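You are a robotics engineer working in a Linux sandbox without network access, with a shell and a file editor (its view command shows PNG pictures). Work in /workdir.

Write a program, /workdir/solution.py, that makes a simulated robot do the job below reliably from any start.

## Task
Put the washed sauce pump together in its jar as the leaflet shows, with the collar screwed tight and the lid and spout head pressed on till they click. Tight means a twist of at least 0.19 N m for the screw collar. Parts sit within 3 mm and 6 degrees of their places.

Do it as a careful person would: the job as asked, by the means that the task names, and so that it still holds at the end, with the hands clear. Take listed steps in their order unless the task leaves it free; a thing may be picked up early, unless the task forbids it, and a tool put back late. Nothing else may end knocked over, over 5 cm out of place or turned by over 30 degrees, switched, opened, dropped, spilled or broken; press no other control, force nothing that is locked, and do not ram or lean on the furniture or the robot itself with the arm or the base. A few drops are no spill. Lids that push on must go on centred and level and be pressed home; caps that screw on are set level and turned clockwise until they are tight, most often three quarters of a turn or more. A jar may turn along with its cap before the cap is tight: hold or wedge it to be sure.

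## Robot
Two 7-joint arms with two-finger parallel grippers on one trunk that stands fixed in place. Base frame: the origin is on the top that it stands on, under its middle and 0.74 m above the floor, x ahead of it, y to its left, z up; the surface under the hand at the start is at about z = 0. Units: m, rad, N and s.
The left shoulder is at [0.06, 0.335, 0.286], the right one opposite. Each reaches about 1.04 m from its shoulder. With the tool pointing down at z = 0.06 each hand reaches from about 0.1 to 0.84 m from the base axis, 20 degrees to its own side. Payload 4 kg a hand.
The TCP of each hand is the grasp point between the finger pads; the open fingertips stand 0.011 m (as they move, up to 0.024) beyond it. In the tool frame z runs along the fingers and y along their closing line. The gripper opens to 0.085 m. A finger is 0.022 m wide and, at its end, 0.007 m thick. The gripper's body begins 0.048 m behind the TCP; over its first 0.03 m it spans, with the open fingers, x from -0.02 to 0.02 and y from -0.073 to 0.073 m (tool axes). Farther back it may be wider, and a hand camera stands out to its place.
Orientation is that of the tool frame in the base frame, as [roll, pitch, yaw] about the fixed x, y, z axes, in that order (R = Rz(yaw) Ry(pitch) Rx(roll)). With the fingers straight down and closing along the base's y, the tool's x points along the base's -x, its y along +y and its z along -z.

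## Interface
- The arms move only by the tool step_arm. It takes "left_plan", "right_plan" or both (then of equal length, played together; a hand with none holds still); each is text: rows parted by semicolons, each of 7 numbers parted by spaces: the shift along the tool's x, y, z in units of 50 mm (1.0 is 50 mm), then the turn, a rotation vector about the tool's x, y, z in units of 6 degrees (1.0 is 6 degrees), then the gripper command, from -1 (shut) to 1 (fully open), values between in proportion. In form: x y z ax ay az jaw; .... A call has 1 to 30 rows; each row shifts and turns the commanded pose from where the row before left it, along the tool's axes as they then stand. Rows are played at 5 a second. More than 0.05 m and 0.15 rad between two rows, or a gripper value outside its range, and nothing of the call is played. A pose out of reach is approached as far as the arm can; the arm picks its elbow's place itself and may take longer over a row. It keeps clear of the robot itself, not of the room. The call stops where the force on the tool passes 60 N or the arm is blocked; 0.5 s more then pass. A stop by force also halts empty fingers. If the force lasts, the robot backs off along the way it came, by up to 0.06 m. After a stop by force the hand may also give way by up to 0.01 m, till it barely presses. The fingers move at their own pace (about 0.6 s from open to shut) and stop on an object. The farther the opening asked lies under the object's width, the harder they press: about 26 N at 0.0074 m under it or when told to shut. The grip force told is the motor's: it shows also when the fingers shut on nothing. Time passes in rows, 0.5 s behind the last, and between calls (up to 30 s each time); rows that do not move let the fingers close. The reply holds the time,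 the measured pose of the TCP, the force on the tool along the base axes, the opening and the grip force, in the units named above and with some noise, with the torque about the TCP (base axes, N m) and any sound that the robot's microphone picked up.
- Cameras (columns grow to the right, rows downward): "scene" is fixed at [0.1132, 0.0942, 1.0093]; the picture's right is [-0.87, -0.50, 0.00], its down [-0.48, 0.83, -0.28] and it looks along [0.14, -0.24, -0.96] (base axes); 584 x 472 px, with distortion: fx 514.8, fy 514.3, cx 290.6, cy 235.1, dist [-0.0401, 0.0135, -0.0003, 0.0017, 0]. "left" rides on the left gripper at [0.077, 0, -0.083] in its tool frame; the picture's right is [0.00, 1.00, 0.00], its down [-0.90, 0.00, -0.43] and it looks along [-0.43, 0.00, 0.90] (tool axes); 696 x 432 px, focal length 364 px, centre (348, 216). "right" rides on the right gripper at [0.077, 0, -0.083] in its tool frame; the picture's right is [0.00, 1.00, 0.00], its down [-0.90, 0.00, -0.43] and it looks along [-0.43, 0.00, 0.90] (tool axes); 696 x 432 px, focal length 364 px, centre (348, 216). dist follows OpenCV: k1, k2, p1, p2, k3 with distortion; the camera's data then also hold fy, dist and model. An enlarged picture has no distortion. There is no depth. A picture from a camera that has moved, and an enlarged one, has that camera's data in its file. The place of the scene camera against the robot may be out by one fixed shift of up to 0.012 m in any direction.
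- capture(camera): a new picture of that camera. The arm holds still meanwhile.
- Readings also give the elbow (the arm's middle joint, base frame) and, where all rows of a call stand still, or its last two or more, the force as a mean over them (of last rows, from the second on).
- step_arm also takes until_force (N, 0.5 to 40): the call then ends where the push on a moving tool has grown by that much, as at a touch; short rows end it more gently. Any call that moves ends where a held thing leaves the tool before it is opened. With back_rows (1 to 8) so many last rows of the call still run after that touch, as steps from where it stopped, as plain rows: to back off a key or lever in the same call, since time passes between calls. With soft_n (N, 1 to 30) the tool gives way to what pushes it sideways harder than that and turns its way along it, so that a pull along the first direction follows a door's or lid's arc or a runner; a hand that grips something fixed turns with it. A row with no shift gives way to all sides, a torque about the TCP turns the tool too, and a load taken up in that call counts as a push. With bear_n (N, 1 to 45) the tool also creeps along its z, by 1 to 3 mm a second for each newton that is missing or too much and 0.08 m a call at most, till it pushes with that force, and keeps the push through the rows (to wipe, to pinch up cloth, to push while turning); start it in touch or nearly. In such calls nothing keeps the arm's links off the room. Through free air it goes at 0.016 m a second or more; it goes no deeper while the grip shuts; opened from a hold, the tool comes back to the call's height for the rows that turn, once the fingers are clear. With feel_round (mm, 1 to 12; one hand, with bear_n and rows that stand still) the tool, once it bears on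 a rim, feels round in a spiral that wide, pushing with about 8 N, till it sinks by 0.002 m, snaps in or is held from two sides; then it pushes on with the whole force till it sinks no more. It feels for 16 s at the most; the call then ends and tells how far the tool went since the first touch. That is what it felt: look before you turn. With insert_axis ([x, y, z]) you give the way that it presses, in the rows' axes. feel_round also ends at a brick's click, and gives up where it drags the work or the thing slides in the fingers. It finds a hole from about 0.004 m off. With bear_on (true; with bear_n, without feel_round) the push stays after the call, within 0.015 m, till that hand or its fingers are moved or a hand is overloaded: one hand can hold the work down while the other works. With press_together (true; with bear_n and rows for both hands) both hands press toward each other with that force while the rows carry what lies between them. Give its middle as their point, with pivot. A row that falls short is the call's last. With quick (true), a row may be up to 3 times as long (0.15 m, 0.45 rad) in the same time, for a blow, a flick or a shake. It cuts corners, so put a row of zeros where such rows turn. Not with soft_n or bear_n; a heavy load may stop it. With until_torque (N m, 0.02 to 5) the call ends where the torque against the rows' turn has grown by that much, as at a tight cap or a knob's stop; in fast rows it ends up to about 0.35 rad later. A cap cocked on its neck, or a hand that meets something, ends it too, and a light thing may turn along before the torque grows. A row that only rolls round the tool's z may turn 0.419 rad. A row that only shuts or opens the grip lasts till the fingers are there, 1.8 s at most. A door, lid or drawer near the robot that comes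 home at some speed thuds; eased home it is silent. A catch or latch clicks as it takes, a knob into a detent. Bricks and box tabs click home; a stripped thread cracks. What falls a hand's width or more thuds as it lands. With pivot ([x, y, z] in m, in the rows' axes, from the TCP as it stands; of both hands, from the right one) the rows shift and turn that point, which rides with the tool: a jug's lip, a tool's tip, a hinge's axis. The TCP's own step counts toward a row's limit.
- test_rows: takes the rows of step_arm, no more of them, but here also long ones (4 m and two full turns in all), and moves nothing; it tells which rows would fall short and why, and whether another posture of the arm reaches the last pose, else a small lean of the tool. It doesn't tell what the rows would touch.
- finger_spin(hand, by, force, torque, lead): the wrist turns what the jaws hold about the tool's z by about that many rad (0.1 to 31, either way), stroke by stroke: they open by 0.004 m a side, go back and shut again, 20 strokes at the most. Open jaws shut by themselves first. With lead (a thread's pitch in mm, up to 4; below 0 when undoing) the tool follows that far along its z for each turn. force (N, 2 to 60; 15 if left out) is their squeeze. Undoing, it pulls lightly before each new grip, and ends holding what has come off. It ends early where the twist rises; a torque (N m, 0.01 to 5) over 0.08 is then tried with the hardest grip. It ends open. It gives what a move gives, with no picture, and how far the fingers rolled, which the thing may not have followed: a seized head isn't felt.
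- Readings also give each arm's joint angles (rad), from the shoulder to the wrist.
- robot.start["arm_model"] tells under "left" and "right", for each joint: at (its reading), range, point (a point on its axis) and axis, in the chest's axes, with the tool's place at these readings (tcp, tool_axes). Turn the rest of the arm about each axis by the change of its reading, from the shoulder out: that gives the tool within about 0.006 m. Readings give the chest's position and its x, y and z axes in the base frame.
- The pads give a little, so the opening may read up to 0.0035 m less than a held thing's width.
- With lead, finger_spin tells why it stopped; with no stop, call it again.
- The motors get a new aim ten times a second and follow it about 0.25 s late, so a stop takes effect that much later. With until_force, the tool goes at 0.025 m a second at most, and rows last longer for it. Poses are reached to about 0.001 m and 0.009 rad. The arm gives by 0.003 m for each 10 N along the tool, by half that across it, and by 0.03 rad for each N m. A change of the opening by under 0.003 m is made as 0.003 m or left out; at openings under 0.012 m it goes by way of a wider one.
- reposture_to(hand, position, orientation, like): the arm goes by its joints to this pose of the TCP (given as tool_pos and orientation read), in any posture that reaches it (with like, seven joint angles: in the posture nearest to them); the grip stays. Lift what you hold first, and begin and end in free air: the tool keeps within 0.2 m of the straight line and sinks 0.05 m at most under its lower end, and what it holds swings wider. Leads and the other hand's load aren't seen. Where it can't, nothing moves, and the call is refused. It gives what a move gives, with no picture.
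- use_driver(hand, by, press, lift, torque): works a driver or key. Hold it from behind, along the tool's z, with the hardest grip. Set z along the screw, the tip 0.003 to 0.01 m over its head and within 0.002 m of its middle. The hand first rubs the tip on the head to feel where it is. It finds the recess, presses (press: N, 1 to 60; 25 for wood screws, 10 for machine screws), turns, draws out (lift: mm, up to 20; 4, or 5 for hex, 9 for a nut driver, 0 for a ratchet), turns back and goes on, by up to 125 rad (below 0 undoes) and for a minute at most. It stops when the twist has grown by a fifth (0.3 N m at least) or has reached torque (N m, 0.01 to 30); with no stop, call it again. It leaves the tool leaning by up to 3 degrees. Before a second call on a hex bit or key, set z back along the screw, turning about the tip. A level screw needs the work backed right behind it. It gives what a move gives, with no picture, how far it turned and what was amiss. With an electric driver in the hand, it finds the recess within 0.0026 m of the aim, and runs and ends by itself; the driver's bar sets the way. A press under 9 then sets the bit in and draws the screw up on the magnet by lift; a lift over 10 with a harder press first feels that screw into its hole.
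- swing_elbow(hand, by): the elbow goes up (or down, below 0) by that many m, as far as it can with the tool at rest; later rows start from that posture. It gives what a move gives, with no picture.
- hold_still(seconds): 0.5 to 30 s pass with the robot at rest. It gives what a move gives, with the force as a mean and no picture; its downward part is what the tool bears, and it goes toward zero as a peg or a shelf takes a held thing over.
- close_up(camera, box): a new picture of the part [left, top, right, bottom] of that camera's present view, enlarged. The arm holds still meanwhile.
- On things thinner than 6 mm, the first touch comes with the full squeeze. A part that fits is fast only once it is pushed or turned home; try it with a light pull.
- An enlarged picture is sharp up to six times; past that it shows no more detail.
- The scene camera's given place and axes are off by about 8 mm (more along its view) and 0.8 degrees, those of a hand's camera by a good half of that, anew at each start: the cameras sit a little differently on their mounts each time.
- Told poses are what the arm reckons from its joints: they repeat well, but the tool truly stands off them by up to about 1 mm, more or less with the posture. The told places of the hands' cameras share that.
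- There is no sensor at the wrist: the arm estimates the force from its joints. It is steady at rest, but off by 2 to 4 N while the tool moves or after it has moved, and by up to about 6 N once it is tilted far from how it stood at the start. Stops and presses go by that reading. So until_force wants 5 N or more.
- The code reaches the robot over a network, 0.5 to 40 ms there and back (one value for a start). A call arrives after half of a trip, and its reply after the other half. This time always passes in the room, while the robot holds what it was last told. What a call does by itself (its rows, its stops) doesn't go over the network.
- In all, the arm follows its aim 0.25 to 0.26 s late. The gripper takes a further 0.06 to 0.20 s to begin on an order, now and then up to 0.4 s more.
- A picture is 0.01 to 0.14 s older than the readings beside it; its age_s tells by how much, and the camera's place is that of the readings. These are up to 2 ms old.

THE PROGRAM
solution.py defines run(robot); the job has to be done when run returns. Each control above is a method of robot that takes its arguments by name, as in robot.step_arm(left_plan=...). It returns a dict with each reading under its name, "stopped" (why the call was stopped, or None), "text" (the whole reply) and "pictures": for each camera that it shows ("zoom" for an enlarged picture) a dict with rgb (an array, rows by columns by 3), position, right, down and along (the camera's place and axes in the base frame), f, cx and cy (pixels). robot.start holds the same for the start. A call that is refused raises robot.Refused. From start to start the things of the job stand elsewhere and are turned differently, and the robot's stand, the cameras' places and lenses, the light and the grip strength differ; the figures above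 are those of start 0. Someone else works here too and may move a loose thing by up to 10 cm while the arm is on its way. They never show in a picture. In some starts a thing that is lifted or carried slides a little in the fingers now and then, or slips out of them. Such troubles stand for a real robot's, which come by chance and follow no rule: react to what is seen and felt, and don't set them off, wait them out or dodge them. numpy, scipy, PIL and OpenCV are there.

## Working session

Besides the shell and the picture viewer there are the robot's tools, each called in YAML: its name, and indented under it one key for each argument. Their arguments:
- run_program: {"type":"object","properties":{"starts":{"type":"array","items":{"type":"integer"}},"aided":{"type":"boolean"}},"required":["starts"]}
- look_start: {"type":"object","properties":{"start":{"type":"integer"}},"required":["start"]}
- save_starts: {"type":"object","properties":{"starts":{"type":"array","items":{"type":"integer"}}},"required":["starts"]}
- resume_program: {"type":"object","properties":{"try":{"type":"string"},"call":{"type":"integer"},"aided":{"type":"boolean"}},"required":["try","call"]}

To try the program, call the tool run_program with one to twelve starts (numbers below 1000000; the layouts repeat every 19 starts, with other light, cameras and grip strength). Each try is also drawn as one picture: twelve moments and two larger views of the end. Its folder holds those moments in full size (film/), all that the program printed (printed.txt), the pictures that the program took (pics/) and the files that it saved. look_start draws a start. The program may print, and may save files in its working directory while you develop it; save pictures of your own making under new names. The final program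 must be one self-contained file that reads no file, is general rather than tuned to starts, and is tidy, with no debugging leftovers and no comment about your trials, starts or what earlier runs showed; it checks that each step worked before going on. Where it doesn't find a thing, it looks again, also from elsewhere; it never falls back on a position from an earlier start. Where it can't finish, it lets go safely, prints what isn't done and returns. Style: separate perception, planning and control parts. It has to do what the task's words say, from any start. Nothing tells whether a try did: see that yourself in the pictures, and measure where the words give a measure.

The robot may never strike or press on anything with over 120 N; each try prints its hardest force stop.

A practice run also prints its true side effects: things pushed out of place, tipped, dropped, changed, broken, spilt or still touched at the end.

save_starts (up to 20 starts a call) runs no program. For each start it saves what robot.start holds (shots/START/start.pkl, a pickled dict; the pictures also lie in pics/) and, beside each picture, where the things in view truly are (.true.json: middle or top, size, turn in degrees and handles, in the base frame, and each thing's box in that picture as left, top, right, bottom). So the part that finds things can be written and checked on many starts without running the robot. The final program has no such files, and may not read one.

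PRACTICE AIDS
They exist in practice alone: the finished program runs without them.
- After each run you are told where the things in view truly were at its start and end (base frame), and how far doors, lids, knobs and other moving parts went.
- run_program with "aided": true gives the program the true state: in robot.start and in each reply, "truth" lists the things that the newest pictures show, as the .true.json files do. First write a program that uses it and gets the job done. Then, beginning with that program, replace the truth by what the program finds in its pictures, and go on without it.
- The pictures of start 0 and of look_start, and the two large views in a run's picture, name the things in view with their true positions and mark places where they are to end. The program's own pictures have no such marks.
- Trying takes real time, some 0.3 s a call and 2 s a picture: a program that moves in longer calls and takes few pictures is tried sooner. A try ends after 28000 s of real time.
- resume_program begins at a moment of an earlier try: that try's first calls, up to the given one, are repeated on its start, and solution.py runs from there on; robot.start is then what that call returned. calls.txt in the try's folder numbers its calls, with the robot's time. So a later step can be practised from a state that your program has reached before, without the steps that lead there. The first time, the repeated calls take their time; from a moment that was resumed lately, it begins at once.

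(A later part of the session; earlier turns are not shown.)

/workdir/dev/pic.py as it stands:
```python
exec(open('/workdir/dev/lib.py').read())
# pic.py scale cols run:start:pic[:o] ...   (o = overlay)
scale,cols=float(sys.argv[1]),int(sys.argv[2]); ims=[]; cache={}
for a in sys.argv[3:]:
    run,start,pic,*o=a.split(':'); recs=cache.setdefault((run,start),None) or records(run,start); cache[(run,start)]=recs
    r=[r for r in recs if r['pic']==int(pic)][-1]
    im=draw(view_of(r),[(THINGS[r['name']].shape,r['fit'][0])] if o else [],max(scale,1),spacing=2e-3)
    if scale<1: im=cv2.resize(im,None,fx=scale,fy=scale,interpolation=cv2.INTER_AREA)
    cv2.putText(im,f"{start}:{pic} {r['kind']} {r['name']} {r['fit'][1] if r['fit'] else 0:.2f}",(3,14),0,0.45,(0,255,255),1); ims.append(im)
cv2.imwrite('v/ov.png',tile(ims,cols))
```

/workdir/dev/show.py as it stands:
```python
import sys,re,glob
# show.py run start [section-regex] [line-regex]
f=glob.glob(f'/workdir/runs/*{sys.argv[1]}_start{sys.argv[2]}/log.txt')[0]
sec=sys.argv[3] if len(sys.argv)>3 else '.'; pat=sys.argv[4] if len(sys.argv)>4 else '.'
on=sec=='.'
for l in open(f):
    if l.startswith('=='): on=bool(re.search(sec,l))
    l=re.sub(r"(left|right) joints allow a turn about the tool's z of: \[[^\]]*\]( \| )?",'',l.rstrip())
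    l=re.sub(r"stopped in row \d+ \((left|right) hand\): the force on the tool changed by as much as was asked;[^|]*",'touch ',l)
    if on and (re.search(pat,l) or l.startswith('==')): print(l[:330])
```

run_program:
  starts: [44,56,57,58,59,60]
  aided: true

```text
start 44: the program ran to its end; ended at 4199 s after 1519 calls; force stops 0; side effects: none; picture: runs/030_start44/film.png
truly, at the start (base frame, m): sauce jar middle [0.221, 0.073, 0.05], turned -6.0 degrees; pump barrel middle [0.396, -0.321, 0.061], turned -28.0 degrees; valve ball middle [0.399, -0.071, 0.009], turned 8.0 degrees; pump spring middle [0.465, -0.177, 0.029], turned -58.0 degrees; pump plunger middle [0.352, -0.064, 0.048], turned -80.0 degrees; guide bush middle [0.345, -0.135, 0.009], turned -80.0 degrees; portion ring middle [0.482, -0.052, 0.008], turned 156.0 degrees; jar lid middle [0.301, 0.242, 0.017], turned 177.0 degrees; screw collar middle [0.473, 0.224, 0.018], turned -179.0 degrees; spout head middle [0.391, 0.099, 0.016], turned -38.0 degrees; leaflet middle [0.638, 0.055, 0.133], turned -90.0 degrees; ball rest middle [0.259, -0.085, 0.01], turned -90.0 degrees
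truly, at the end (base frame, m): sauce jar middle [0.221, 0.073, 0.05], turned -6.0 degrees; pump plunger middle [0.221, 0.073, 0.146], turned -82.0 degrees; portion ring middle [0.222, 0.073, 0.158], turned 152.0 degrees; jar lid middle [0.221, 0.073, 0.109], turned 83.0 degrees; screw collar middle [0.221, 0.073, 0.132], turned 126.0 degrees; spout head middle [0.217, 0.037, 0.196], turned -7.0 degrees
lid: test drop
spring: test drop
spring: it is no longer where it was seen
spring: it is no longer where it was seen
ring: test drop
spout: test drop

start 56: the program ran to its end; ended at 1792 s after 833 calls; force stops 0; side effects: none; picture: runs/030_start56/film.png
truly, at the start (base frame, m): sauce jar middle [0.194, -0.018, 0.05], turned 175.0 degrees; pump barrel middle [0.331, -0.27, 0.061], turned -170.0 degrees; valve ball middle [0.352, -0.45, 0.009], turned -37.0 degrees; pump spring middle [0.408, -0.294, 0.029], turned 11.0 degrees; pump plunger middle [0.289, -0.176, 0.048], turned 52.0 degrees; guide bush middle [0.148, -0.275, 0.009], turned -27.0 degrees; portion ring middle [0.266, -0.3, 0.008], turned 130.0 degrees; jar lid middle [0.401, -0.091, 0.017], turned -175.0 degrees; screw collar middle [0.25, 0.176, 0.018], turned -154.0 degrees; spout head middle [0.382, 0.057, 0.016], turned 47.0 degrees; leaflet middle [0.592, -0.079, 0.133], turned -89.0 degrees; ball rest middle [0.259, -0.235, 0.01], turned -90.0 degrees
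truly, at the end (base frame, m): sauce jar middle [0.194, -0.018, 0.05], turned 175.0 degrees; portion ring middle [0.194, -0.017, 0.158], turned -168.0 degrees; jar lid middle [0.194, -0.018, 0.109], turned 175.0 degrees; screw collar middle [0.194, -0.018, 0.132], turned -151.0 degrees; spout head middle [0.197, 0.019, 0.196], turned 175.0 degrees; ball rest middle [0.26, -0.235, 0.01], turned -90.0 degrees
barrel: test drop
plunger: test drop
bush: test drop
ring: test drop
spout: test drop
spout: the plunger is not where it was

start 57: the program ran to its end; ended at 2857 s after 1296 calls; force stops 0; side effects: none; picture: runs/030_start57/film.png
truly, at the start (base frame, m): sauce jar middle [0.41, -0.096, 0.05], turned -88.0 degrees; pump barrel middle [0.349, -0.364, 0.061], turned -33.0 degrees; valve ball middle [0.395, 0.048, 0.009], turned 100.0 degrees; pump spring middle [0.468, -0.237, 0.029], turned -12.0 degrees; pump plunger middle [0.18, -0.252, 0.048], turned 142.0 degrees; guide bush middle [0.191, -0.399, 0.009], turned 133.0 degrees; portion ring middle [0.222, -0.081, 0.008], turned -18.0 degrees; jar lid middle [0.241, 0.066, 0.017], turned -13.0 degrees; screw collar middle [0.415, 0.256, 0.018], turned -153.0 degrees; spout head middle [0.417, 0.107, 0.016], turned -77.0 degrees; ball rest middle [0.309, -0.235, 0.01], turned -90.0 degrees; leaflet middle [0.677, -0.12, 0.133], turned -88.0 degrees
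truly, at the end (base frame, m): sauce jar middle [0.41, -0.096, 0.05], turned -88.0 degrees; pump plunger middle [0.41, -0.095, 0.147], turned -48.0 degrees; portion ring middle [0.41, -0.095, 0.16], turned -48.0 degrees; jar lid middle [0.41, -0.096, 0.11], turned 2.0 degrees; screw collar middle [0.41, -0.096, 0.134], turned -176.0 degrees; spout head middle [0.374, -0.096, 0.197], turned -89.0 degrees; ball rest middle [0.309, -0.235, 0.01], turned -90.0 degrees
lid: the jar is not where it was
lid: it is no longer where it was seen
lid: it catches on the jar
barrel: test drop
spring: test drop
plunger: test drop
plunger: neither hand can take it where it lies
spout: test drop

start 58: the program ran to its end; ended at 2490 s after 1131 calls; force stops 0; side effects: none; picture: runs/030_start58/film.png
truly, at the start (base frame, m): sauce jar middle [0.277, 0.047, 0.05], turned 79.0 degrees; pump barrel middle [0.333, -0.242, 0.061], turned -131.0 degrees; valve ball middle [0.544, -0.025, 0.009], turned -121.0 degrees; pump spring middle [0.45, -0.048, 0.029], turned -52.0 degrees; pump plunger middle [0.504, -0.132, 0.048], turned 45.0 degrees; guide bush middle [0.434, -0.154, 0.009], turned 100.0 degrees; portion ring middle [0.342, -0.368, 0.008], turned 117.0 degrees; jar lid middle [0.306, 0.237, 0.017], turned 160.0 degrees; screw collar middle [0.477, 0.02, 0.018], turned 110.0 degrees; spout head middle [0.482, 0.333, 0.016], turned -177.0 degrees; leaflet middle [0.675, 0.035, 0.133], turned -89.0 degrees; ball rest middle [0.309, -0.135, 0.01], turned -90.0 degrees
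truly, at the end (base frame, m): sauce jar middle [0.277, 0.047, 0.05], turned 79.0 degrees; pump plunger middle [0.277, 0.047, 0.146], turned 73.0 degrees; portion ring middle [0.277, 0.047, 0.158], turned 178.0 degrees; jar lid middle [0.277, 0.047, 0.109], turned 169.0 degrees; screw collar middle [0.277, 0.047, 0.132], turned -171.0 degrees; spout head middle [0.312, 0.041, 0.196], turned 80.0 degrees
barrel: test drop
spring: test drop
bush: test drop
collar: test drop
ring: stopped in row 25 (right hand): the held thing left the tool; the commanded pose is now the measured one
ring: stopped in row 15 (right hand): the held thing left the tool; the commanded pose is now the measured one
spout: test drop

start 59: the program ran to its end; ended at 2222 s after 826 calls; force stops 0; side effects: none; picture: runs/030_start59/film.png
truly, at the start (base frame, m): sauce jar middle [0.368, 0.01, 0.05], turned 172.0 degrees; pump barrel middle [0.377, 0.154, 0.061], turned -26.0 degrees; valve ball middle [0.414, -0.35, 0.009], turned 172.0 degrees; pump spring middle [0.186, -0.04, 0.029], turned 101.0 degrees; pump plunger middle [0.516, -0.112, 0.048], turned 108.0 degrees; guide bush middle [0.381, -0.146, 0.009], turned 136.0 degrees; portion ring middle [0.331, -0.381, 0.008], turned 178.0 degrees; jar lid middle [0.188, 0.2, 0.017], turned -117.0 degrees; screw collar middle [0.361, 0.281, 0.018], turned -106.0 degrees; spout head middle [0.296, 0.43, 0.016], turned 149.0 degrees; leaflet middle [0.67, 0.066, 0.133], turned -94.0 degrees; ball rest middle [0.309, -0.135, 0.01], turned -90.0 degrees
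truly, at the end (base frame, m): sauce jar middle [0.368, 0.01, 0.05], turned 172.0 degrees; pump barrel middle [0.286, 0.671, 0.019], turned 59.0 degrees; valve ball middle [0.414, -0.35, 0.009], turned 172.0 degrees; pump plunger middle [0.516, -0.112, 0.048], turned 108.0 degrees; guide bush middle [0.381, -0.146, 0.009], turned 136.0 degrees; portion ring middle [0.331, -0.381, 0.008], turned 178.0 degrees; jar lid middle [0.368, 0.01, 0.11], turned -98.0 degrees; screw collar middle [0.361, 0.281, 0.018], turned -106.0 degrees; spout head middle [0.296, 0.43, 0.016], turned 149.0 degrees
barrel: test drop
barrel: neither hand can take it where it lies
barrel: neither hand can take it where it lies
barrel: neither hand can take it where it lies
barrel: neither hand can take it where it lies
barrel: neither hand can take it where it lies
barrel: neither hand can take it where it lies
barrel: neither hand can take it where it lies
barrel: neither hand can take it where it lies
barrel: neither hand can take it where it lies
barrel: neither hand can take it where it lies
barrel: neither hand can take it where it lies
barrel: neither hand can take it where it lies
barrel: neither hand can take it where it lies
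barrel: neither hand can take it where it lies
barrel: neither hand can take it where it lies
Stopped: the barrel would not go in. Not put in: barrel, ball, spring, plunger, bush, collar, ring, spout.

start 60: the program ran to its end; ended at 1668 s after 811 calls; force stops 0; side effects: none; picture: runs/030_start60/film.png
truly, at the start (base frame, m): sauce jar middle [0.268, -0.021, 0.05], turned -94.0 degrees; pump barrel middle [0.412, -0.33, 0.061], turned -94.0 degrees; valve ball middle [0.44, 0.031, 0.009], turned -136.0 degrees; pump spring middle [0.185, -0.278, 0.029], turned -121.0 degrees; pump plunger middle [0.432, -0.416, 0.048], turned 85.0 degrees; guide bush middle [0.428, -0.104, 0.009], turned 67.0 degrees; portion ring middle [0.385, -0.222, 0.008], turned -120.0 degrees; jar lid middle [0.241, 0.162, 0.017], turned -106.0 degrees; screw collar middle [0.377, 0.326, 0.018], turned 143.0 degrees; spout head middle [0.422, 0.141, 0.016], turned -100.0 degrees; leaflet middle [0.609, -0.105, 0.133], turned -89.0 degrees; ball rest middle [0.259, -0.185, 0.01], turned -90.0 degrees
truly, at the end (base frame, m): sauce jar middle [0.268, -0.021, 0.05], turned -94.0 degrees; portion ring middle [0.269, -0.022, 0.158], turned -90.0 degrees; jar lid middle [0.268, -0.021, 0.109], turned -94.0 degrees; screw collar middle [0.268, -0.021, 0.132], turned 101.0 degrees; spout head middle [0.233, -0.019, 0.196], turned -93.0 degrees
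barrel: test drop
spring: test drop
plunger: test drop
bush: test drop
collar: it is no longer where it was seen
collar: test drop
```

```bash
cd /workdir && python3 dev/show.py 030 57 lid | grep -v ' hold ' | cut -c1-200 | head -150
```

```text
== lid real 267 cpu 70
  146 repo r t377.0 p 330.2 -439.7 379.8 F 1.3 0.9 -0.4 Tz -0.040 w 85.3 g 0  lid:241 66 17 y-13 t0
  147 repo l t381.5 p 240.9 65.2 319.8 F 2.4 1.6 0.4 Tz -0.010 w 85.3 g 0  lid:241 66 17 y-13 t0
  150 repo l t387.3 p 288.9 148.3 319.9 F -0.4 1.6 -1.0 Tz -0.040 w 85.3 g 0  lid:241 66 17 y-13 t0
   F fit_loose lid pic 152 sup 0.88 d 0.6 -0.0 -0.2 err 0.7 -0.1 -0.2 tilt 0.0/0 dyaw -0.5 cpu 4.8
   F rate spout - cpu 0.0
   F rate bush 0.68 cpu 0.2
   F rate ring 0.77 cpu 0.2
   F rate collar - cpu 0.0
   F rate barrel - cpu 0.0
   F rate rest 0.53 cpu 0.3
   F rate spring - cpu 0.0
   F rate plunger 0.38 cpu 0.2
   F rate ball 0.37 cpu 0.1
   F plan_insertion lid left pitch 0.00/0.00 cost 0.01 open 0.064 to [ 0.4106 -0.0959  0.1318] cpu 0.2
  154 step l t397.5 p 288.8 148.2 319.9 F -0.5 1.8 -1.1 Tz -0.020 w 64.3 g 0  lid:241 66 17 y-13 t0
  155 repo l t402.2 p 241.7 65.0 319.5 F 1.0 0.6 0.0 Tz 0.010 w 64.3 g 0  lid:241 66 17 y-13 t0
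  156 step l t403.6 p 241.5 66.1 199.9 F 0.9 0.1 0.4 Tz 0.190 w 64.3 g 0  lid:241 66 17 y-13 t0
  157 step l t408.7 p 241.7 66.3 89.1 F 2.3 1.6 1.4 Tz 0.230 w 64.3 g 0 {'until_force': 10} lid:241 66 17 y-13 t0
   F fit_resting lid pic 159 sup 0.78 d -0.2 -0.2 -0.3 err 0.5 -0.3 -0.5 tilt 0.1/0 dyaw -0.4 cpu 0.6
  160 step l t413.0 p 241.8 65.7 40.2 F 1.6 1.5 0.7 Tz 0.120 w 64.3 g 0 {'until_force': 10} lid:241 66 17 y-13 t0
   F fit_resting lid pic 162 sup 0.78 d -0.3 -0.2 0.2 err 0.2 -0.4 -0.3 tilt 0.0/0 dyaw -0.4 cpu 0.5
  163 step l t415.2 p 241.9 65.8 40.4 F 1.5 1.5 0.7 Tz 0.120 w 64.3 g 0  lid:241 66 17 y-13 t0
  164 step l t417.1 p 242.1 65.9 40.5 F 1.3 1.7 1.5 Tz -0.030 w 44.9 g 28  lid:242 66 17 y-13 t0
  166 step l t424.1 p 411.3 -95.9 190.9 F 1.1 1.4 1.5 Tz 0.020 w 44.9 g 28  lid:411 -96 168 y2 t0
   F fit_held lid pic 168 sup 0.77 d 0.6 0.6 0.2 err 0.8 0.4 -0.9 tilt 0.3/0 dyaw 0.5 cpu 0.6
   F fit_resting jar pic 169 sup 0.96 d -3.2 0.3 0.0 err -2.6 0.4 -0.3 tilt 0.0/0 dyaw -0.1 cpu 0.6
  170 step l t427.8 p 408.2 -95.5 155.7 F 2.0 0.5 -0.1 Tz 0.220 w 44.9 g 28  lid:408 -96 132 y2 t0
  171 step l t429.1 p 408.4 -95.5 144.1 F 0.8 0.6 0.5 Tz 0.200 w 44.9 g 27 {'until_force': 8} lid:408 -96 121 y2 t0
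  173 step l t430.8 p 407.0 -96.0 144.2 F 1.8 -0.3 -0.6 Tz 0.090 w 44.9 g 28  lid:407 -96 121 y2 t0
  175 step l t432.5 p 407.7 -95.5 144.0 F 2.5 1.4 -0.5 Tz -0.040 w 44.9 g 27  lid:407 -96 121 y1 t0
      ** slid lid [-0.1  0.7 -0.4] tilt 0 3 Fz -1.0 z 0.1371
  176 step l t434.3 p 407.8 -95.5 137.1 F 2.2 2.1 -1.0 Tz 0.160 w 45.2 g 28 {'until_force': 8} lid:407 -96 114 y2 t3 STOP touch
  177 step l t435.6 p 407.7 -95.6 191.2 F 2.5 1.8 -1.2 Tz -0.230 w 45.2 g 28  lid:407 -96 168 y2 t3
   F fit_held lid pic 179 sup 0.80 d -0.4 0.1 0.7 err 0.1 0.6 -0.4 tilt 3.3/3 dyaw 0.2 cpu 0.6
   F fit_resting jar pic 180 sup 0.96 d 0.3 0.1 0.4 err -2.3 0.5 0.1 tilt 0.1/0 dyaw 0.0 cpu 0.6
      ** slid lid [-0.4  0.4 -0.6] tilt 3 0 Fz -1.1 z 0.1545
  181 step l t439.3 p 407.0 -95.5 154.5 F 1.5 1.6 -1.1 Tz 0.090 w 45.2 g 27  lid:407 -96 132 y2 t0
  182 step l t440.6 p 406.8 -95.4 143.7 F 1.7 2.5 0.2 Tz 0.260 w 45.2 g 28 {'until_force': 8} lid:407 -96 121 y2 t0
  184 step l t442.3 p 406.8 -95.3 143.8 F 1.5 1.6 0.5 Tz 0.220 w 45.2 g 28  lid:407 -96 121 y2 t0
  186 step l t444.0 p 406.6 -95.5 144.0 F 1.9 1.6 0.6 Tz 0.150 w 45.2 g 28  lid:407 -96 121 y2 t0
      ** slid lid [ 0.1 -0.9 -0.3] tilt 0 4 Fz 3.9 z 0.1382
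  187 step l t445.6 p 407.3 -95.9 138.2 F 1.5 0.6 3.9 Tz 0.230 w 45.2 g 28 {'until_force': 8} lid:408 -96 116 y3 t4 STOP touch
  188 step l t446.9 p 406.3 -95.3 189.3 F 0.3 -0.2 -0.8 Tz -0.060 w 45.2 g 27  lid:407 -95 167 y3 t4
   F fit_held lid pic 190 sup 0.78 d -0.3 0.4 0.1 err -0.1 0.1 -0.1 tilt 4.4/4 dyaw -0.3 cpu 0.7
   F fit_resting jar pic 191 sup 0.99 d -7.2 5.0 -0.0 err -9.5 5.5 -0.4 tilt 0.0/0 dyaw 0.9 cpu 0.6
      ** slid lid [-0.1  0.6 -0.1] tilt 4 0 Fz 0.7 z 0.1891
  192 step l t450.2 p 398.7 -89.7 189.1 F 3.7 0.2 0.7 Tz -0.030 w 45.2 g 28  lid:400 -91 167 y3 t0
   F fit_held lid pic 194 sup 0.77 d 0.0 0.0 0.0 err 0.1 0.5 -0.9 tilt 0.4/0 dyaw -0.3 cpu 0.6
   F fit_resting jar pic 195 sup 0.00 d 0.0 0.0 0.0 err -9.5 5.5 -0.4 tilt 0.0/0 dyaw 0.9 cpu 0.6
!! lid: the jar is not where it was
      ** slid lid [-0.4 -0.5 -0. ] tilt 0 7 Fz -3.0 z 0.2201
  196 step l t456.4 p 241.8 66.1 220.1 F 2.1 0.4 -3.0 Tz -0.020 w 45.2 g 28  lid:241 67 198 y-12 t7
  197 step l t457.4 p 241.6 66.3 200.5 F 2.8 0.9 -1.5 Tz 0.120 w 45.2 g 28  lid:241 67 178 y-13 t7
  198 step l t463.3 p 241.9 67.0 71.1 F 0.6 2.5 1.2 Tz 0.090 w 45.2 g 28 {'until_force': 10} lid:241 68 49 y-13 t7
      ** slid lid [ 0.5 -0.5  0.4] tilt 7 0 Fz 6.1 z 0.0395
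  199 step l t467.4 p 242.1 67.2 39.5 F 1.7 2.5 6.1 Tz 0.230 w 44.9 g 28 {'until_force': 6} lid:242 68 17 y-13 t0 STOP touch
  200 step l t469.2 p 241.7 66.9 39.6 F 1.5 1.7 1.4 Tz 0.020 w 64.3 g 0  lid:241 68 17 y-14 t0
  201 step l t470.5 p 241.8 67.4 85.6 F 2.3 0.7 -0.1 Tz -0.160 w 64.3 g 0  lid:241 68 17 y-14 t0
  202 step l t472.6 p 243.2 67.8 319.8 F 0.8 -0.8 1.0 Tz -0.010 w 64.3 g 0  lid:241 68 17 y-14 t0
  203 repo l t476.9 p 329.7 440.2 380.5 F 1.3 0.3 -0.4 Tz -0.120 w 64.3 g 0  lid:241 68 17 y-14 t0
  204 repo r t480.9 p 399.7 -90.5 319.9 F 1.4 -2.0 0.2 Tz 0.020 w 85.3 g 0  lid:241 68 17 y-14 t0
   F fit_resting jar pic 206 sup 0.66 d 9.6 -5.8 0.0 err 0.1 -0.3 -0.3 tilt 0.1/0 dyaw -0.1 cpu 0.6
  207 repo r t486.3 p 329.7 -440.3 380.1 F 1.1 0.1 -0.7 Tz 0.100 w 85.3 g 0  lid:241 68 17 y-14 t0
  208 repo l t490.8 p 240.9 67.3 320.1 F 0.3 0.9 2.0 Tz 0.000 w 64.3 g 0  lid:241 68 17 y-14 t0
  211 repo l t496.7 p 289.3 150.6 319.7 F 1.5 3.0 -1.3 Tz -0.030 w 64.3 g 0  lid:241 68 17 y-14 t0
   F fit_loose lid pic 213 sup 0.87 d 0.4 -0.5 -0.3 err 0.9 -0.4 -0.3 tilt 0.0/0 dyaw 0.4 cpu 4.7
   F rate spout - cpu 0.0
   F rate bush - cpu 0.0
   F rate ring 0.77 cpu 0.2
   F rate collar - cpu 0.0
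   F rate barrel - cpu 0.0
   F rate rest 0.52 cpu 0.2
   F rate spring - cpu 0.0
   F rate plunger 0.39 cpu 0.1
   F rate ball 0.38 cpu 0.1
   F plan_insertion lid right pitch 0.00/0.00 cost 0.28 open 0.064 to [ 0.4102 -0.0964  0.1318] cpu 0.3
  215 repo l t507.8 p 329.8 440.5 380.3 F 1.4 -0.2 -0.2 Tz -0.080 w 64.3 g 0  lid:241 68 17 y-14 t0
  216 step r t509.5 p 329.9 -440.0 380.2 F 1.0 0.0 -0.6 Tz 0.110 w 63.9 g 0  lid:241 68 17 y-14 t0
  217 repo r t515.5 p 241.7 67.9 320.2 F 2.1 -0.9 -0.6 Tz 0.050 w 63.9 g 0  lid:241 68 17 y-14 t0
  218 step r t516.8 p 242.1 68.0 199.2 F 0.7 -1.2 0.9 Tz 0.090 w 63.9 g 0  lid:241 68 17 y-14 t0
      ** shifted lid [0.241, 0.068, 0.017] -14.0 -> [0.301, 0.141, 0.017] -10.0 0 tool [0.2421, 0.0674, 0.0894]
  219 step r t521.9 p 242.1 67.4 89.4 F 1.3 0.0 0.5 Tz 0.020 w 63.9 g 0 {'until_force': 10} lid:301 141 17 y-10 t0
   F fit_resting lid pic 221 sup 0.03 d 5.4 7.0 -0.0 err -54.7 -67.4 -0.3 tilt 0.0/0 dyaw -8.7 cpu 0.5
!! lid: it is no longer where it was seen
  222 step r t525.8 p 241.7 67.5 320.1 F 0.7 0.7 -0.7 Tz 0.010 w 63.9 g 0  lid:302 142 17 y-9 t0
  223 repo r t528.0 p 410.7 -96.7 320.6 F 0.1 2.0 -0.6 Tz 0.180 w 64.3 g 0  lid:302 142 17 y-9 t0
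   F fit_resting jar pic 225 sup 0.73 d 0.1 -0.2 0.0 err 0.3 -0.6 -0.3 tilt 0.1/0 dyaw -0.1 cpu 0.5
  226 repo r t535.0 p 329.9 -439.5 379.6 F 2.0 0.9 -0.5 Tz 0.150 w 63.9 g 0  lid:302 142 17 y-9 t0
  227 repo l t539.4 p 241.8 66.8 319.7 F 2.3 -0.4 0.4 Tz 0.020 w 64.3 g 0  lid:302 142 17 y-9 t0
  230 repo l t545.2 p 289.9 149.9 319.7 F 2.5 1.6 -0.1 Tz -0.170 w 64.3 g 0  lid:302 142 17 y-9 t0
   F fit_loose lid pic 232 sup 0.03 d 26.1 -15.8 49.4 err -34.0 -90.1 49.4 tilt 64.9/0 dyaw -43.7 cpu 4.7
   F scan lid views 1 0.19 err -22.2 -19.5 42.1 tilt 66.8/0 dyaw -30.9 cpu 2.3
   F scan lid views 1 0.29 err 103.0 -226.3 95.3 tilt 0.7/0 dyaw 11.1 ; 0.18 err 55.0 -173.2 138.0 tilt 64.9/0 dyaw 5.5 cpu 2.6
  234 repo l t558.4 p 330.0 440.8 380.9 F 3.0 0.1 0.9 Tz 0.020 w 64.3 g 0  lid:302 142 17 y-9 t0
  235 repo r t562.4 p 404.9 -84.3 320.0 F 1.7 -0.2 -0.1 Tz 0.220 w 63.9 g 0  lid:302 142 17 y-9 t0
  238 repo r t567.6 p 372.2 -27.7 320.5 F 0.5 0.3 0.0 Tz 0.220 w 63.9 g 0  lid:302 142 17 y-9 t0
   F fit_loose lid pic 240 sup 0.37 d 4.8 -13.3 -12.3 err 107.8 -239.6 83.0 tilt 1.9/0 dyaw 11.0 cpu 39.4
  241 repo r t605.9 p 329.8 -439.8 380.1 F 0.7 0.7 -1.4 Tz -0.020 w 63.9 g 0  lid:302 142 17 y-9 t0
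  244 repo r t610.0 p 329.7 -199.2 380.1 F -0.8 0.3 0.7 Tz 0.200 w 63.9 g 0  lid:302 142 17 y-9 t0
  247 repo r t613.3 p 329.7 0.4 380.5 F 0.9 -0.3 0.2 Tz 0.000 w 64.3 g 0  lid:302 142 17 y-9 t0
  250 repo r t628.5 p 330.0 -100.0 379.9 F -0.1 1.1 -0.5 Tz 0.010 w 63.9 g 0  lid:302 142 17 y-9 t0
  253 repo r t640.0 p 330.0 -440.5 379.7 F 0.8 1.9 0.2 Tz 0.080 w 63.9 g 0  lid:302 142 17 y-9 t0
  254 repo l t641.1 p 330.3 440.3 380.6 F 2.9 -0.1 0.9 Tz 0.010 w 64.3 g 0  lid:302 142 17 y-9 t0
  257 repo l t645.2 p 329.7 199.5 379.9 F 2.0 0.9 -0.9 Tz 0.060 w 64.3 g 0  lid:302 142 17 y-9 t0
  260 repo l t648.8 p 329.7 -0.3 379.8 F 2.6 2.0 1.2 Tz -0.040 w 64.3 g 0  lid:302 142 17 y-9 t0
  263 repo l t664.0 p 329.9 100.5 379.7 F 1.1 0.7 -0.1 Tz 0.110 w 64.3 g 0  lid:302 142 17 y-9 t0
   F scan lid views 8 0.66 err -0.4 0.2 0.1 tilt 0.1/0 dyaw -0.5 ; 0.32 err 3.2 -23.5 42.1 tilt 65.7/0 dyaw -18.9 cpu 14.3
   F scan lid views 8 0.20 err 94.7 -232.1 96.0 tilt 0.0/0 dyaw 21.4 ; 0.16 err 133.2 -213.7 138.1 tilt 64.9/0 dyaw 5.8 cpu 9.0
  266 repo l t690.0 p 301.3 142.3 320.1 F 2.3 1.3 -0.4 Tz 0.070 w 64.3 g 0  lid:302 142 17 y-9 t0
  269 repo l t697.7 p 384.0 94.3 319.9 F 1.5 0.9 0.0 Tz 0.100 w 64.3 g 0  lid:302 142 17 y-9 t0
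   F fit_loose lid pic 271 sup 0.88 d 0.6 0.3 -0.4 err 0.3 0.6 -0.3 tilt 0.0/0 dyaw -0.4 cpu 5.3
   F rate spout - cpu 0.0
   F rate bush - cpu 0.0
   F rate ring 0.77 cpu 0.1
   F rate collar 0.64 cpu 0.2
   F rate barrel - cpu 0.0
   F rate rest - cpu 0.0
   F rate spring - cpu 0.0
   F rate plunger - cpu 0.0
   F rate ball - cpu 0.0
   F plan_insertion lid left pitch 0.00/0.00 cost 0.04 open 0.064 to [ 0.4104 -0.0966  0.1318] cpu 0.2
  273 step l t707.4 p 383.9 94.2 320.0 F 1.5 1.1 0.1 Tz 0.100 w 64.3 g 0  lid:302 142 17 y-9 t0
  274 repo l t709.5 p 301.9 142.4 319.9 F 2.8 -0.5 1.3 Tz 0.240 w 64.3 g 0  lid:302 142 17 y-9 t0
  275 step l t710.8 p 301.4 142.9 199.8 F 2.4 1.1 2.3 Tz 0.010 w 64.3 g 0  lid:302 142 17 y-9 t0
  276 step l t716.0 p 302.0 142.8 89.1 F 1.0 0.7 -1.2 Tz 0.150 w 64.3 g 0 {'until_force': 10} lid:302 142 17 y-9 t0
   F fit_resting lid pic 278 sup 0.79 d -0.5 -0.2 -0.1 err -0.2 0.4 -0.4 tilt 0.0/0 dyaw -0.4 cpu 0.6
  279 step l t720.3 p 302.0 142.9 39.9 F 2.0 1.1 0.4 Tz 0.190 w 64.3 g 0 {'until_force': 10} lid:302 142 17 y-9 t0
   F fit_resting lid pic 281 sup 0.78 d 0.1 -0.1 -0.0 err -0.1 0.3 -0.4 tilt 0.0/0 dyaw -0.4 cpu 0.5
  282 step l t722.5 p 302.1 142.7 40.1 F 2.2 1.2 0.4 Tz 0.190 w 64.3 g 0  lid:302 142 17 y-9 t0
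  283 step l t724.4 p 302.0 142.5 40.2 F 1.2 1.2 1.3 Tz -0.070 w 44.9 g 28  lid:302 142 17 y-9 t0
  285 step l t731.7 p 411.1 -97.0 189.9 F 0.9 1.4 -1.4 Tz -0.050 w 44.9 g 28  lid:411 -97 167 y2 t0
   F fit_held lid pic 287 sup 0.78 d 0.2 -0.0 -0.0 err -0.2 0.2 0.2 tilt 0.3/0 dyaw -0.3 cpu 0.6
   F fit_resting jar pic 288 sup 0.99 d -1.3 5.1 0.0 err -1.0 4.4 -0.3 tilt 0.0/0 dyaw -0.3 cpu 0.6
  289 step l t735.0 p 410.0 -91.2 190.8 F 0.8 1.4 -1.7 Tz 0.060 w 44.9 g 28  lid:410 -92 167 y2 t0
   F fit_held lid pic 291 sup 0.78 d -0.0 0.0 -0.0 err -0.1 0.4 -0.2 tilt 0.3/0 dyaw -0.3 cpu 0.6
   F fit_resting jar pic 292 sup 0.99 d -2.2 5.2 0.0 err -3.2 9.6 -0.3 tilt 0.0/0 dyaw -0.3 cpu 0.6
  293 step l t738.6 p 407.1 -85.8 156.0 F 0.9 0.5 -1.4 Tz -0.020 w 44.9 g 28  lid:407 -86 133 y2 t0
  294 step l t740.0 p 407.1 -86.3 144.1 F 1.8 2.4 -0.9 Tz 0.250 w 44.9 g 28 {'until_force': 8} lid:407 -87 121 y2 t0
  296 step l t741.7 p 407.0 -85.4 144.5 F 1.4 2.5 -1.0 Tz -0.030 w 44.9 g 28  lid:407 -86 121 y2 t0
  298 step l t743.4 p 406.3 -87.2 144.0 F 1.5 2.4 -1.3 Tz 0.030 w 44.9 g 28  lid:406 -87 121 y2 t0
      ** slid lid [-0.6  0.5 -0.3] tilt 0 2 Fz 0.7 z 0.1399
  299 step l t744.9 p 406.6 -86.6 139.9 F 1.3 2.6 0.7 Tz 0.230 w 44.9 g 28 {'until_force': 8} lid:406 -87 117 y2 t2 STOP touch
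  300 step l t746.2 p 406.5 -86.2 190.5 F 1.8 1.5 0.6 Tz -0.080 w 44.9 g 28  lid:406 -86 167 y2 t3
   F fit_held lid pic 302 sup 0.78 d -0.1 0.1 0.1 err 0.5 0.9 -0.0 tilt 2.7/3 dyaw -0.1 cpu 0.6
   F fit_resting jar pic 303 sup 0.73 d -3.8 -0.1 0.6 err -7.0 9.6 0.2 tilt 0.2/0 dyaw -0.4 cpu 0.6
      ** slid lid [ 0.2 -0.7  0.5] tilt 2 0 Fz -0.3 z 0.1904
  304 step l t749.3 p 402.4 -85.5 190.4 F 1.5 0.8 -0.3 Tz -0.060 w 44.9 g 27  lid:403 -86 167 y2 t0
   F fit_held lid pic 306 sup 0.79 d 0.0 0.0 -0.0 err -0.0 0.7 -0.7 tilt 0.4/0 dyaw -0.1 cpu 0.6
   F fit_resting jar pic 307 sup 0.99 d -4.5 3.2 0.0 err -11.5 12.6 -0.3 tilt 0.0/0 dyaw -0.1 cpu 0.6
```

```bash
cd /workdir && export OMP_NUM_THREADS=1 && python3 dev/show.py 030 57 lid | grep -v ' hold \|F rate' | cut -c1-200 | tail -n +118 | tail -62; python3 dev/pic.py 1 3 030:57:169:o 030:57:191:o 030:57:288:o; grep -h "fit_resting jar" runs/02[0479]_start*/log.txt runs/021_start*/log.txt runs/030_start*/log.txt | awk '{e=sqrt($13*$13+$14*$14); if (e>1.2) print $7, $9,$10,"err",$13,$14}' | head -60 | tr '\n' ';'
```

```text
  324 step l t768.7 p 385.0 -76.6 144.0 F 0.6 2.3 1.1 Tz 0.280 w 44.9 g 28 {'until_force': 8} lid:385 -77 121 y2 t0
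  326 step l t770.4 p 386.5 -77.3 144.1 F 0.5 1.6 1.7 Tz -0.020 w 44.9 g 28  lid:387 -78 121 y2 t0
  328 step l t772.1 p 384.7 -77.0 144.6 F -0.3 1.6 1.7 Tz -0.180 w 44.9 g 28  lid:385 -78 122 y2 t0
  329 step l t773.6 p 385.3 -77.5 140.1 F 0.0 2.4 2.3 Tz -0.010 w 44.9 g 28 {'until_force': 8} lid:386 -78 117 y2 t0 STOP touch
  330 step l t774.9 p 385.6 -76.3 190.6 F -0.1 0.9 -1.8 Tz -0.280 w 44.9 g 28  lid:386 -77 167 y2 t0
!! lid: it catches on the jar
      ** slid lid [-0.4  0.1 -0.4] tilt 0 3 Fz -2.2 z 0.221
  331 step l t779.0 p 302.4 142.7 221.0 F 2.6 0.8 -2.2 Tz 0.150 w 44.9 g 28  lid:302 143 198 y-9 t3
  332 step l t780.0 p 302.5 143.2 201.0 F 1.9 1.3 -0.6 Tz 0.010 w 44.9 g 28  lid:302 143 178 y-9 t3
  333 step l t785.9 p 302.3 143.5 71.3 F 2.1 2.4 -1.4 Tz 0.280 w 44.9 g 28 {'until_force': 10} lid:302 143 48 y-9 t3
      ** slid lid [ 0.6  0.6 -0.1] tilt 3 0 Fz 0.5 z 0.0399
  334 step l t789.9 p 302.6 143.5 39.9 F -0.6 2.4 0.5 Tz 0.010 w 44.9 g 27 {'until_force': 6} lid:302 143 17 y-9 t0 STOP touch
  335 step l t791.8 p 302.4 143.7 39.8 F -0.7 2.8 0.3 Tz 0.000 w 65.3 g 0  lid:302 144 17 y-9 t0
  336 step l t792.9 p 302.0 143.4 84.9 F 1.9 0.9 1.5 Tz -0.180 w 65.3 g 0  lid:302 144 17 y-9 t0
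  337 step l t795.0 p 301.3 143.4 319.8 F 1.2 0.1 0.0 Tz -0.180 w 65.3 g 0  lid:302 144 17 y-9 t0
  338 repo l t800.3 p 329.7 440.2 379.7 F 3.4 0.8 1.0 Tz -0.060 w 65.3 g 0  lid:302 144 17 y-9 t0
  339 repo r t804.1 p 385.6 -77.3 319.3 F 0.7 -0.1 0.1 Tz 0.120 w 63.9 g 0  lid:302 144 17 y-9 t0
   F fit_resting jar pic 341 sup 0.24 d 13.2 -13.9 -0.5 err -10.5 4.3 -0.8 tilt 0.2/0 dyaw -0.1 cpu 0.6
   F scan jar views 1 0.57 err 0.5 -0.6 -0.2 tilt 0.1/0 dyaw -0.1 ; 0.26 err 1.3 -25.4 -0.1 tilt 0.1/0 dyaw -0.1 cpu 2.5
  343 repo r t809.4 p 410.9 -96.6 319.6 F 0.2 1.0 -0.9 Tz 0.220 w 63.9 g 0  lid:302 144 17 y-9 t0
   F fit_resting jar pic 345 sup 0.69 d -0.0 0.2 -0.1 err 0.5 -0.4 -0.2 tilt 0.2/0 dyaw -0.0 cpu 0.5
  346 repo r t814.9 p 329.9 -440.5 379.7 F 1.4 2.2 -1.3 Tz 0.130 w 63.9 g 0  lid:302 144 17 y-9 t0
  347 repo l t818.8 p 302.3 142.6 319.9 F 1.7 1.6 0.6 Tz -0.030 w 65.3 g 0  lid:302 144 17 y-9 t0
  350 repo l t824.6 p 219.4 95.1 319.8 F 1.8 1.0 -1.6 Tz 0.240 w 65.3 g 0  lid:302 144 17 y-9 t0
   F fit_loose lid pic 352 sup 0.79 d 0.4 0.4 -0.4 err 0.7 -0.0 -0.4 tilt 0.1/0 dyaw -0.2 cpu 4.7
   F plan_insertion lid left pitch 0.00/0.00 cost 0.02 open 0.064 to [ 0.4106 -0.0964  0.1318] cpu 0.1
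  354 step l t833.7 p 219.4 95.0 319.8 F 1.8 0.9 -1.6 Tz 0.240 w 65.3 g 0  lid:302 144 17 y-9 t0
  355 repo l t838.4 p 302.6 144.4 320.2 F 1.6 0.2 0.6 Tz -0.040 w 65.3 g 0  lid:302 144 17 y-9 t0
  356 step l t839.7 p 302.3 144.2 199.9 F 2.2 0.2 0.5 Tz 0.030 w 65.3 g 0  lid:302 144 17 y-9 t0
  357 step l t844.8 p 303.1 144.2 89.5 F 2.0 -0.1 0.0 Tz 0.270 w 65.3 g 0 {'until_force': 10} lid:302 144 17 y-9 t0
   F fit_resting lid pic 359 sup 0.80 d -0.4 -0.5 -0.1 err 0.3 -0.5 -0.4 tilt 0.1/0 dyaw -0.3 cpu 0.6
  360 step l t849.1 p 302.6 143.1 39.9 F 2.6 1.3 1.4 Tz 0.200 w 65.3 g 0 {'until_force': 10} lid:302 144 17 y-9 t0
   F fit_resting lid pic 362 sup 0.78 d -0.0 -0.0 0.0 err 0.3 -0.5 -0.4 tilt 0.0/0 dyaw -0.3 cpu 0.5
  363 step l t851.4 p 302.8 143.0 40.1 F 2.6 1.5 1.3 Tz 0.210 w 65.3 g 0  lid:302 144 17 y-9 t0
  364 step l t853.3 p 303.0 143.1 40.1 F 3.3 2.1 0.9 Tz 0.160 w 44.9 g 28  lid:302 143 17 y-9 t0
  366 step l t860.6 p 410.5 -97.1 190.1 F 2.5 0.0 -0.1 Tz -0.110 w 44.9 g 27  lid:410 -97 167 y2 t0
   F fit_held lid pic 368 sup 0.79 d -0.0 -0.3 0.0 err -0.1 0.5 -0.8 tilt 0.2/0 dyaw 0.0 cpu 0.6
   F fit_resting jar pic 369 sup 0.62 d -0.1 1.3 0.1 err 0.5 0.9 -0.2 tilt 0.0/0 dyaw -0.2 cpu 0.6
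  370 step l t864.2 p 411.0 -95.6 155.5 F 1.5 -0.2 -1.0 Tz 0.070 w 44.9 g 28  lid:410 -95 132 y2 t0
  371 step l t865.5 p 411.4 -95.5 144.5 F 1.5 1.0 -1.1 Tz 0.110 w 44.9 g 27 {'until_force': 8} lid:410 -96 121 y2 t0
  373 step l t867.2 p 411.4 -95.5 144.4 F 1.6 1.0 -1.3 Tz 0.080 w 44.9 g 28  lid:410 -96 121 y2 t0
  375 step l t868.9 p 410.4 -94.9 143.4 F 2.1 1.3 -1.4 Tz 0.070 w 44.9 g 28  lid:410 -95 120 y2 t0
  376 step l t870.9 p 410.7 -95.8 133.5 F 1.5 0.4 0.7 Tz 0.160 w 44.9 g 27 {'until_force': 8} lid:410 -96 110 y2 t0 STOP touch
  377 step l t873.4 p 410.8 -95.8 133.3 F 0.3 1.3 13.8 Tz 0.200 w 44.9 g 28 {'until_force': 22} lid:410 -96 110 y2 t0
  378 step l t876.0 p 410.8 -95.7 133.5 F 1.6 0.5 0.0 Tz 0.090 w 65.3 g 0  lid:410 -96 110 y2 t0  heard: snap
  379 step l t877.3 p 409.9 -93.7 176.3 F 2.1 -0.5 -0.9 Tz -0.160 w 65.3 g 0  lid:410 -96 110 y2 t0
  380 step l t878.8 p 409.8 -93.5 319.3 F 0.9 2.4 0.5 Tz -0.010 w 65.3 g 0  lid:410 -96 110 y2 t0
  381 repo l t879.9 p 410.6 -95.2 319.6 F 2.3 -0.4 -0.9 Tz 0.040 w 65.3 g 0  lid:410 -96 110 y2 t0
  382 step l t881.2 p 410.6 -95.5 200.2 F 2.4 1.3 1.6 Tz -0.050 w 65.3 g 0  lid:410 -96 110 y2 t0
  383 step l t882.3 p 410.5 -95.4 186.4 F 2.7 3.4 1.7 Tz 0.180 w 65.3 g 0 {'until_force': 10} lid:410 -96 110 y2 t0
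  384 step l t884.2 p 410.5 -95.4 186.3 F 2.7 3.4 1.8 Tz 0.180 w 85.3 g 0  lid:410 -96 110 y2 t0
   F fit_threaded lid pic 386 sup 0.80 d 0.0 -0.5 1.1 err 0.5 0.3 0.1 tilt 0.1/0 dyaw 0.2 cpu 0.8
  387 step l t888.1 p 410.5 -95.4 186.4 F 2.6 3.4 1.8 Tz 0.190 w 32.3 g 0  lid:410 -96 110 y2 t0
  388 step l t889.7 p 410.4 -94.9 320.1 F 1.9 1.7 0.4 Tz -0.110 w 32.3 g 0  lid:410 -96 110 y2 t0
  389 repo l t890.4 p 410.9 -95.8 320.0 F 1.5 2.0 0.4 Tz -0.040 w 32.3 g 0  lid:410 -96 110 y2 t0
  390 step l t891.7 p 411.1 -96.0 199.2 F 2.5 2.2 -1.6 Tz 0.140 w 32.3 g 0  lid:410 -96 110 y2 t0
  391 step l t893.6 p 410.8 -95.6 165.3 F 1.7 1.2 0.2 Tz 0.240 w 32.3 g 0 {'until_force': 10} lid:410 -96 110 y2 t0
  392 step l t894.5 p 410.7 -95.6 155.0 F 2.4 1.0 0.0 Tz 0.150 w 32.3 g 0 {'until_force': 8} lid:410 -96 110 y2 t0
  393 step l t899.5 p 410.4 -95.7 151.1 F 1.7 0.4 -0.4 Tz 0.030 w 31.6 g 0 {'until_force': 28} lid:410 -96 110 y2 t0 STOP touch
  394 step l t900.4 p 410.7 -95.7 190.5 F 2.2 3.2 -0.8 Tz -0.220 w 31.6 g 0  lid:410 -96 110 y2 t0
   F felt lid force 28 off 1.4
!! The lid is in.
0.59 15.5 1.2 err 8.3 0.9;0.60 -2.2 10.4 err -2.6 1.6;0.77 -1.3 4.6 err -2.2 2.4;0.53 -4.1 1.9 err 1.4 -2.8;0.60 -12.0 -8.5 err -2.7 -7.0;0.78 2.7 -9.6 err 0.5 -1.3;0.85 4.6 -6.0 err 3.7 -3.9;0.96 1.9 -0.6 err 1.8 -0.4;0.53 -0.1 6.8 err -2.6 -2.8;0.53 -6.4 10.3 err -3.0 1.2;0.61 -5.5 2.5 err -5.6 3.5;0.53 -1.1 12.1 err -0.5 3.5;0.78 0.9 5.9 err -0.3 3.2;0.66 -15.0 -5.9 err -6.3 -4.4;0.76 4.3 -6.9 err 1.4 -0.3;0.48 0.0 10.0 err -2.5 -0.2;0.75 3.4 -7.6 err 1.0 -0.8;0.47 0.0 9.7 err -2.5 -0.4;0.53 -7.4 10.7 err -3.7 1.1;0.47 -0.8 0.9 err 2.1 -5.1;0.49 -4.8 1.9 err -0.8 2.8;0.47 -6.0 3.5 err -5.6 -4.1;0.61 11.0 2.2 err 7.4 2.0;0.73 0.5 -11.3 err 1.5 -5.4;0.64 11.5 2.6 err 4.7 2.4;0.66 -10.5 -2.4 err -4.1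 -4.0;0.74 4.6 1.2 err 2.4 1.4;0.73 4.7 5.5 err -0.4 4.8;0.76 9.1 10.4 err 2.1 5.8;0.65 0.2 0.9 err 0.4 1.6;0.78 -1.4 5.8 err -1.7 1.7;0.72 3.0 4.3 err 0.8 3.4;0.66 6.2 0.4 err 1.6 3.9;0.57 -2.5 10.0 err -1.8 1.3;0.77 -1.0 4.9 err -2.3 2.2;0.52 -4.5 1.4 err 1.9 -3.0;0.62 -12.3 -9.3 err -2.8 -7.3;0.81 3.4 -7.8 err 0.5 -1.2;0.53 -0.5 7.8 err -3.0 -2.3;0.53 -7.0 10.1 err -3.6 0.8;0.50 -5.0 2.1 err -1.0 2.9;0.76 1.2 1.2 err 1.2 0.8;0.75 -13.9 1.3 err -7.4 -0.4;0.96 1.7 0.7 err 1.0 0.9;0.18 -3.0 2.1 err -162.3 147.8;0.71 4.3 -1.4 err 4.5 2.7;0.96 -3.2 0.3 err -2.6 0.4;0.96 0.3 0.1 err -2.3 0.5;0.99 -7.2 5.0 err -9.5 5.5;0.00 0.0 0.0 err -9.5 5.5;0.99 -1.3 5.1 err -1.0 4.4;0.99 -2.2 5.2 err -3.2 9.6;0.73 -3.8 -0.1 err -7.0 9.6;0.99 -4.5 3.2 err -11.5 12.6;0.99 -8.9 2.4 err -20.4 15.0;0.98 -3.3 3.2 err -23.7 18.3;0.24 13.2 -13.9 err -10.5 4.3;0.80 -9.9 -2.3 err -5.2 -1.3;0.74 7.8 -11.0 err 3.9 -1.8;0.71 1.4 -0.7 err 1.3 -0.5;
```

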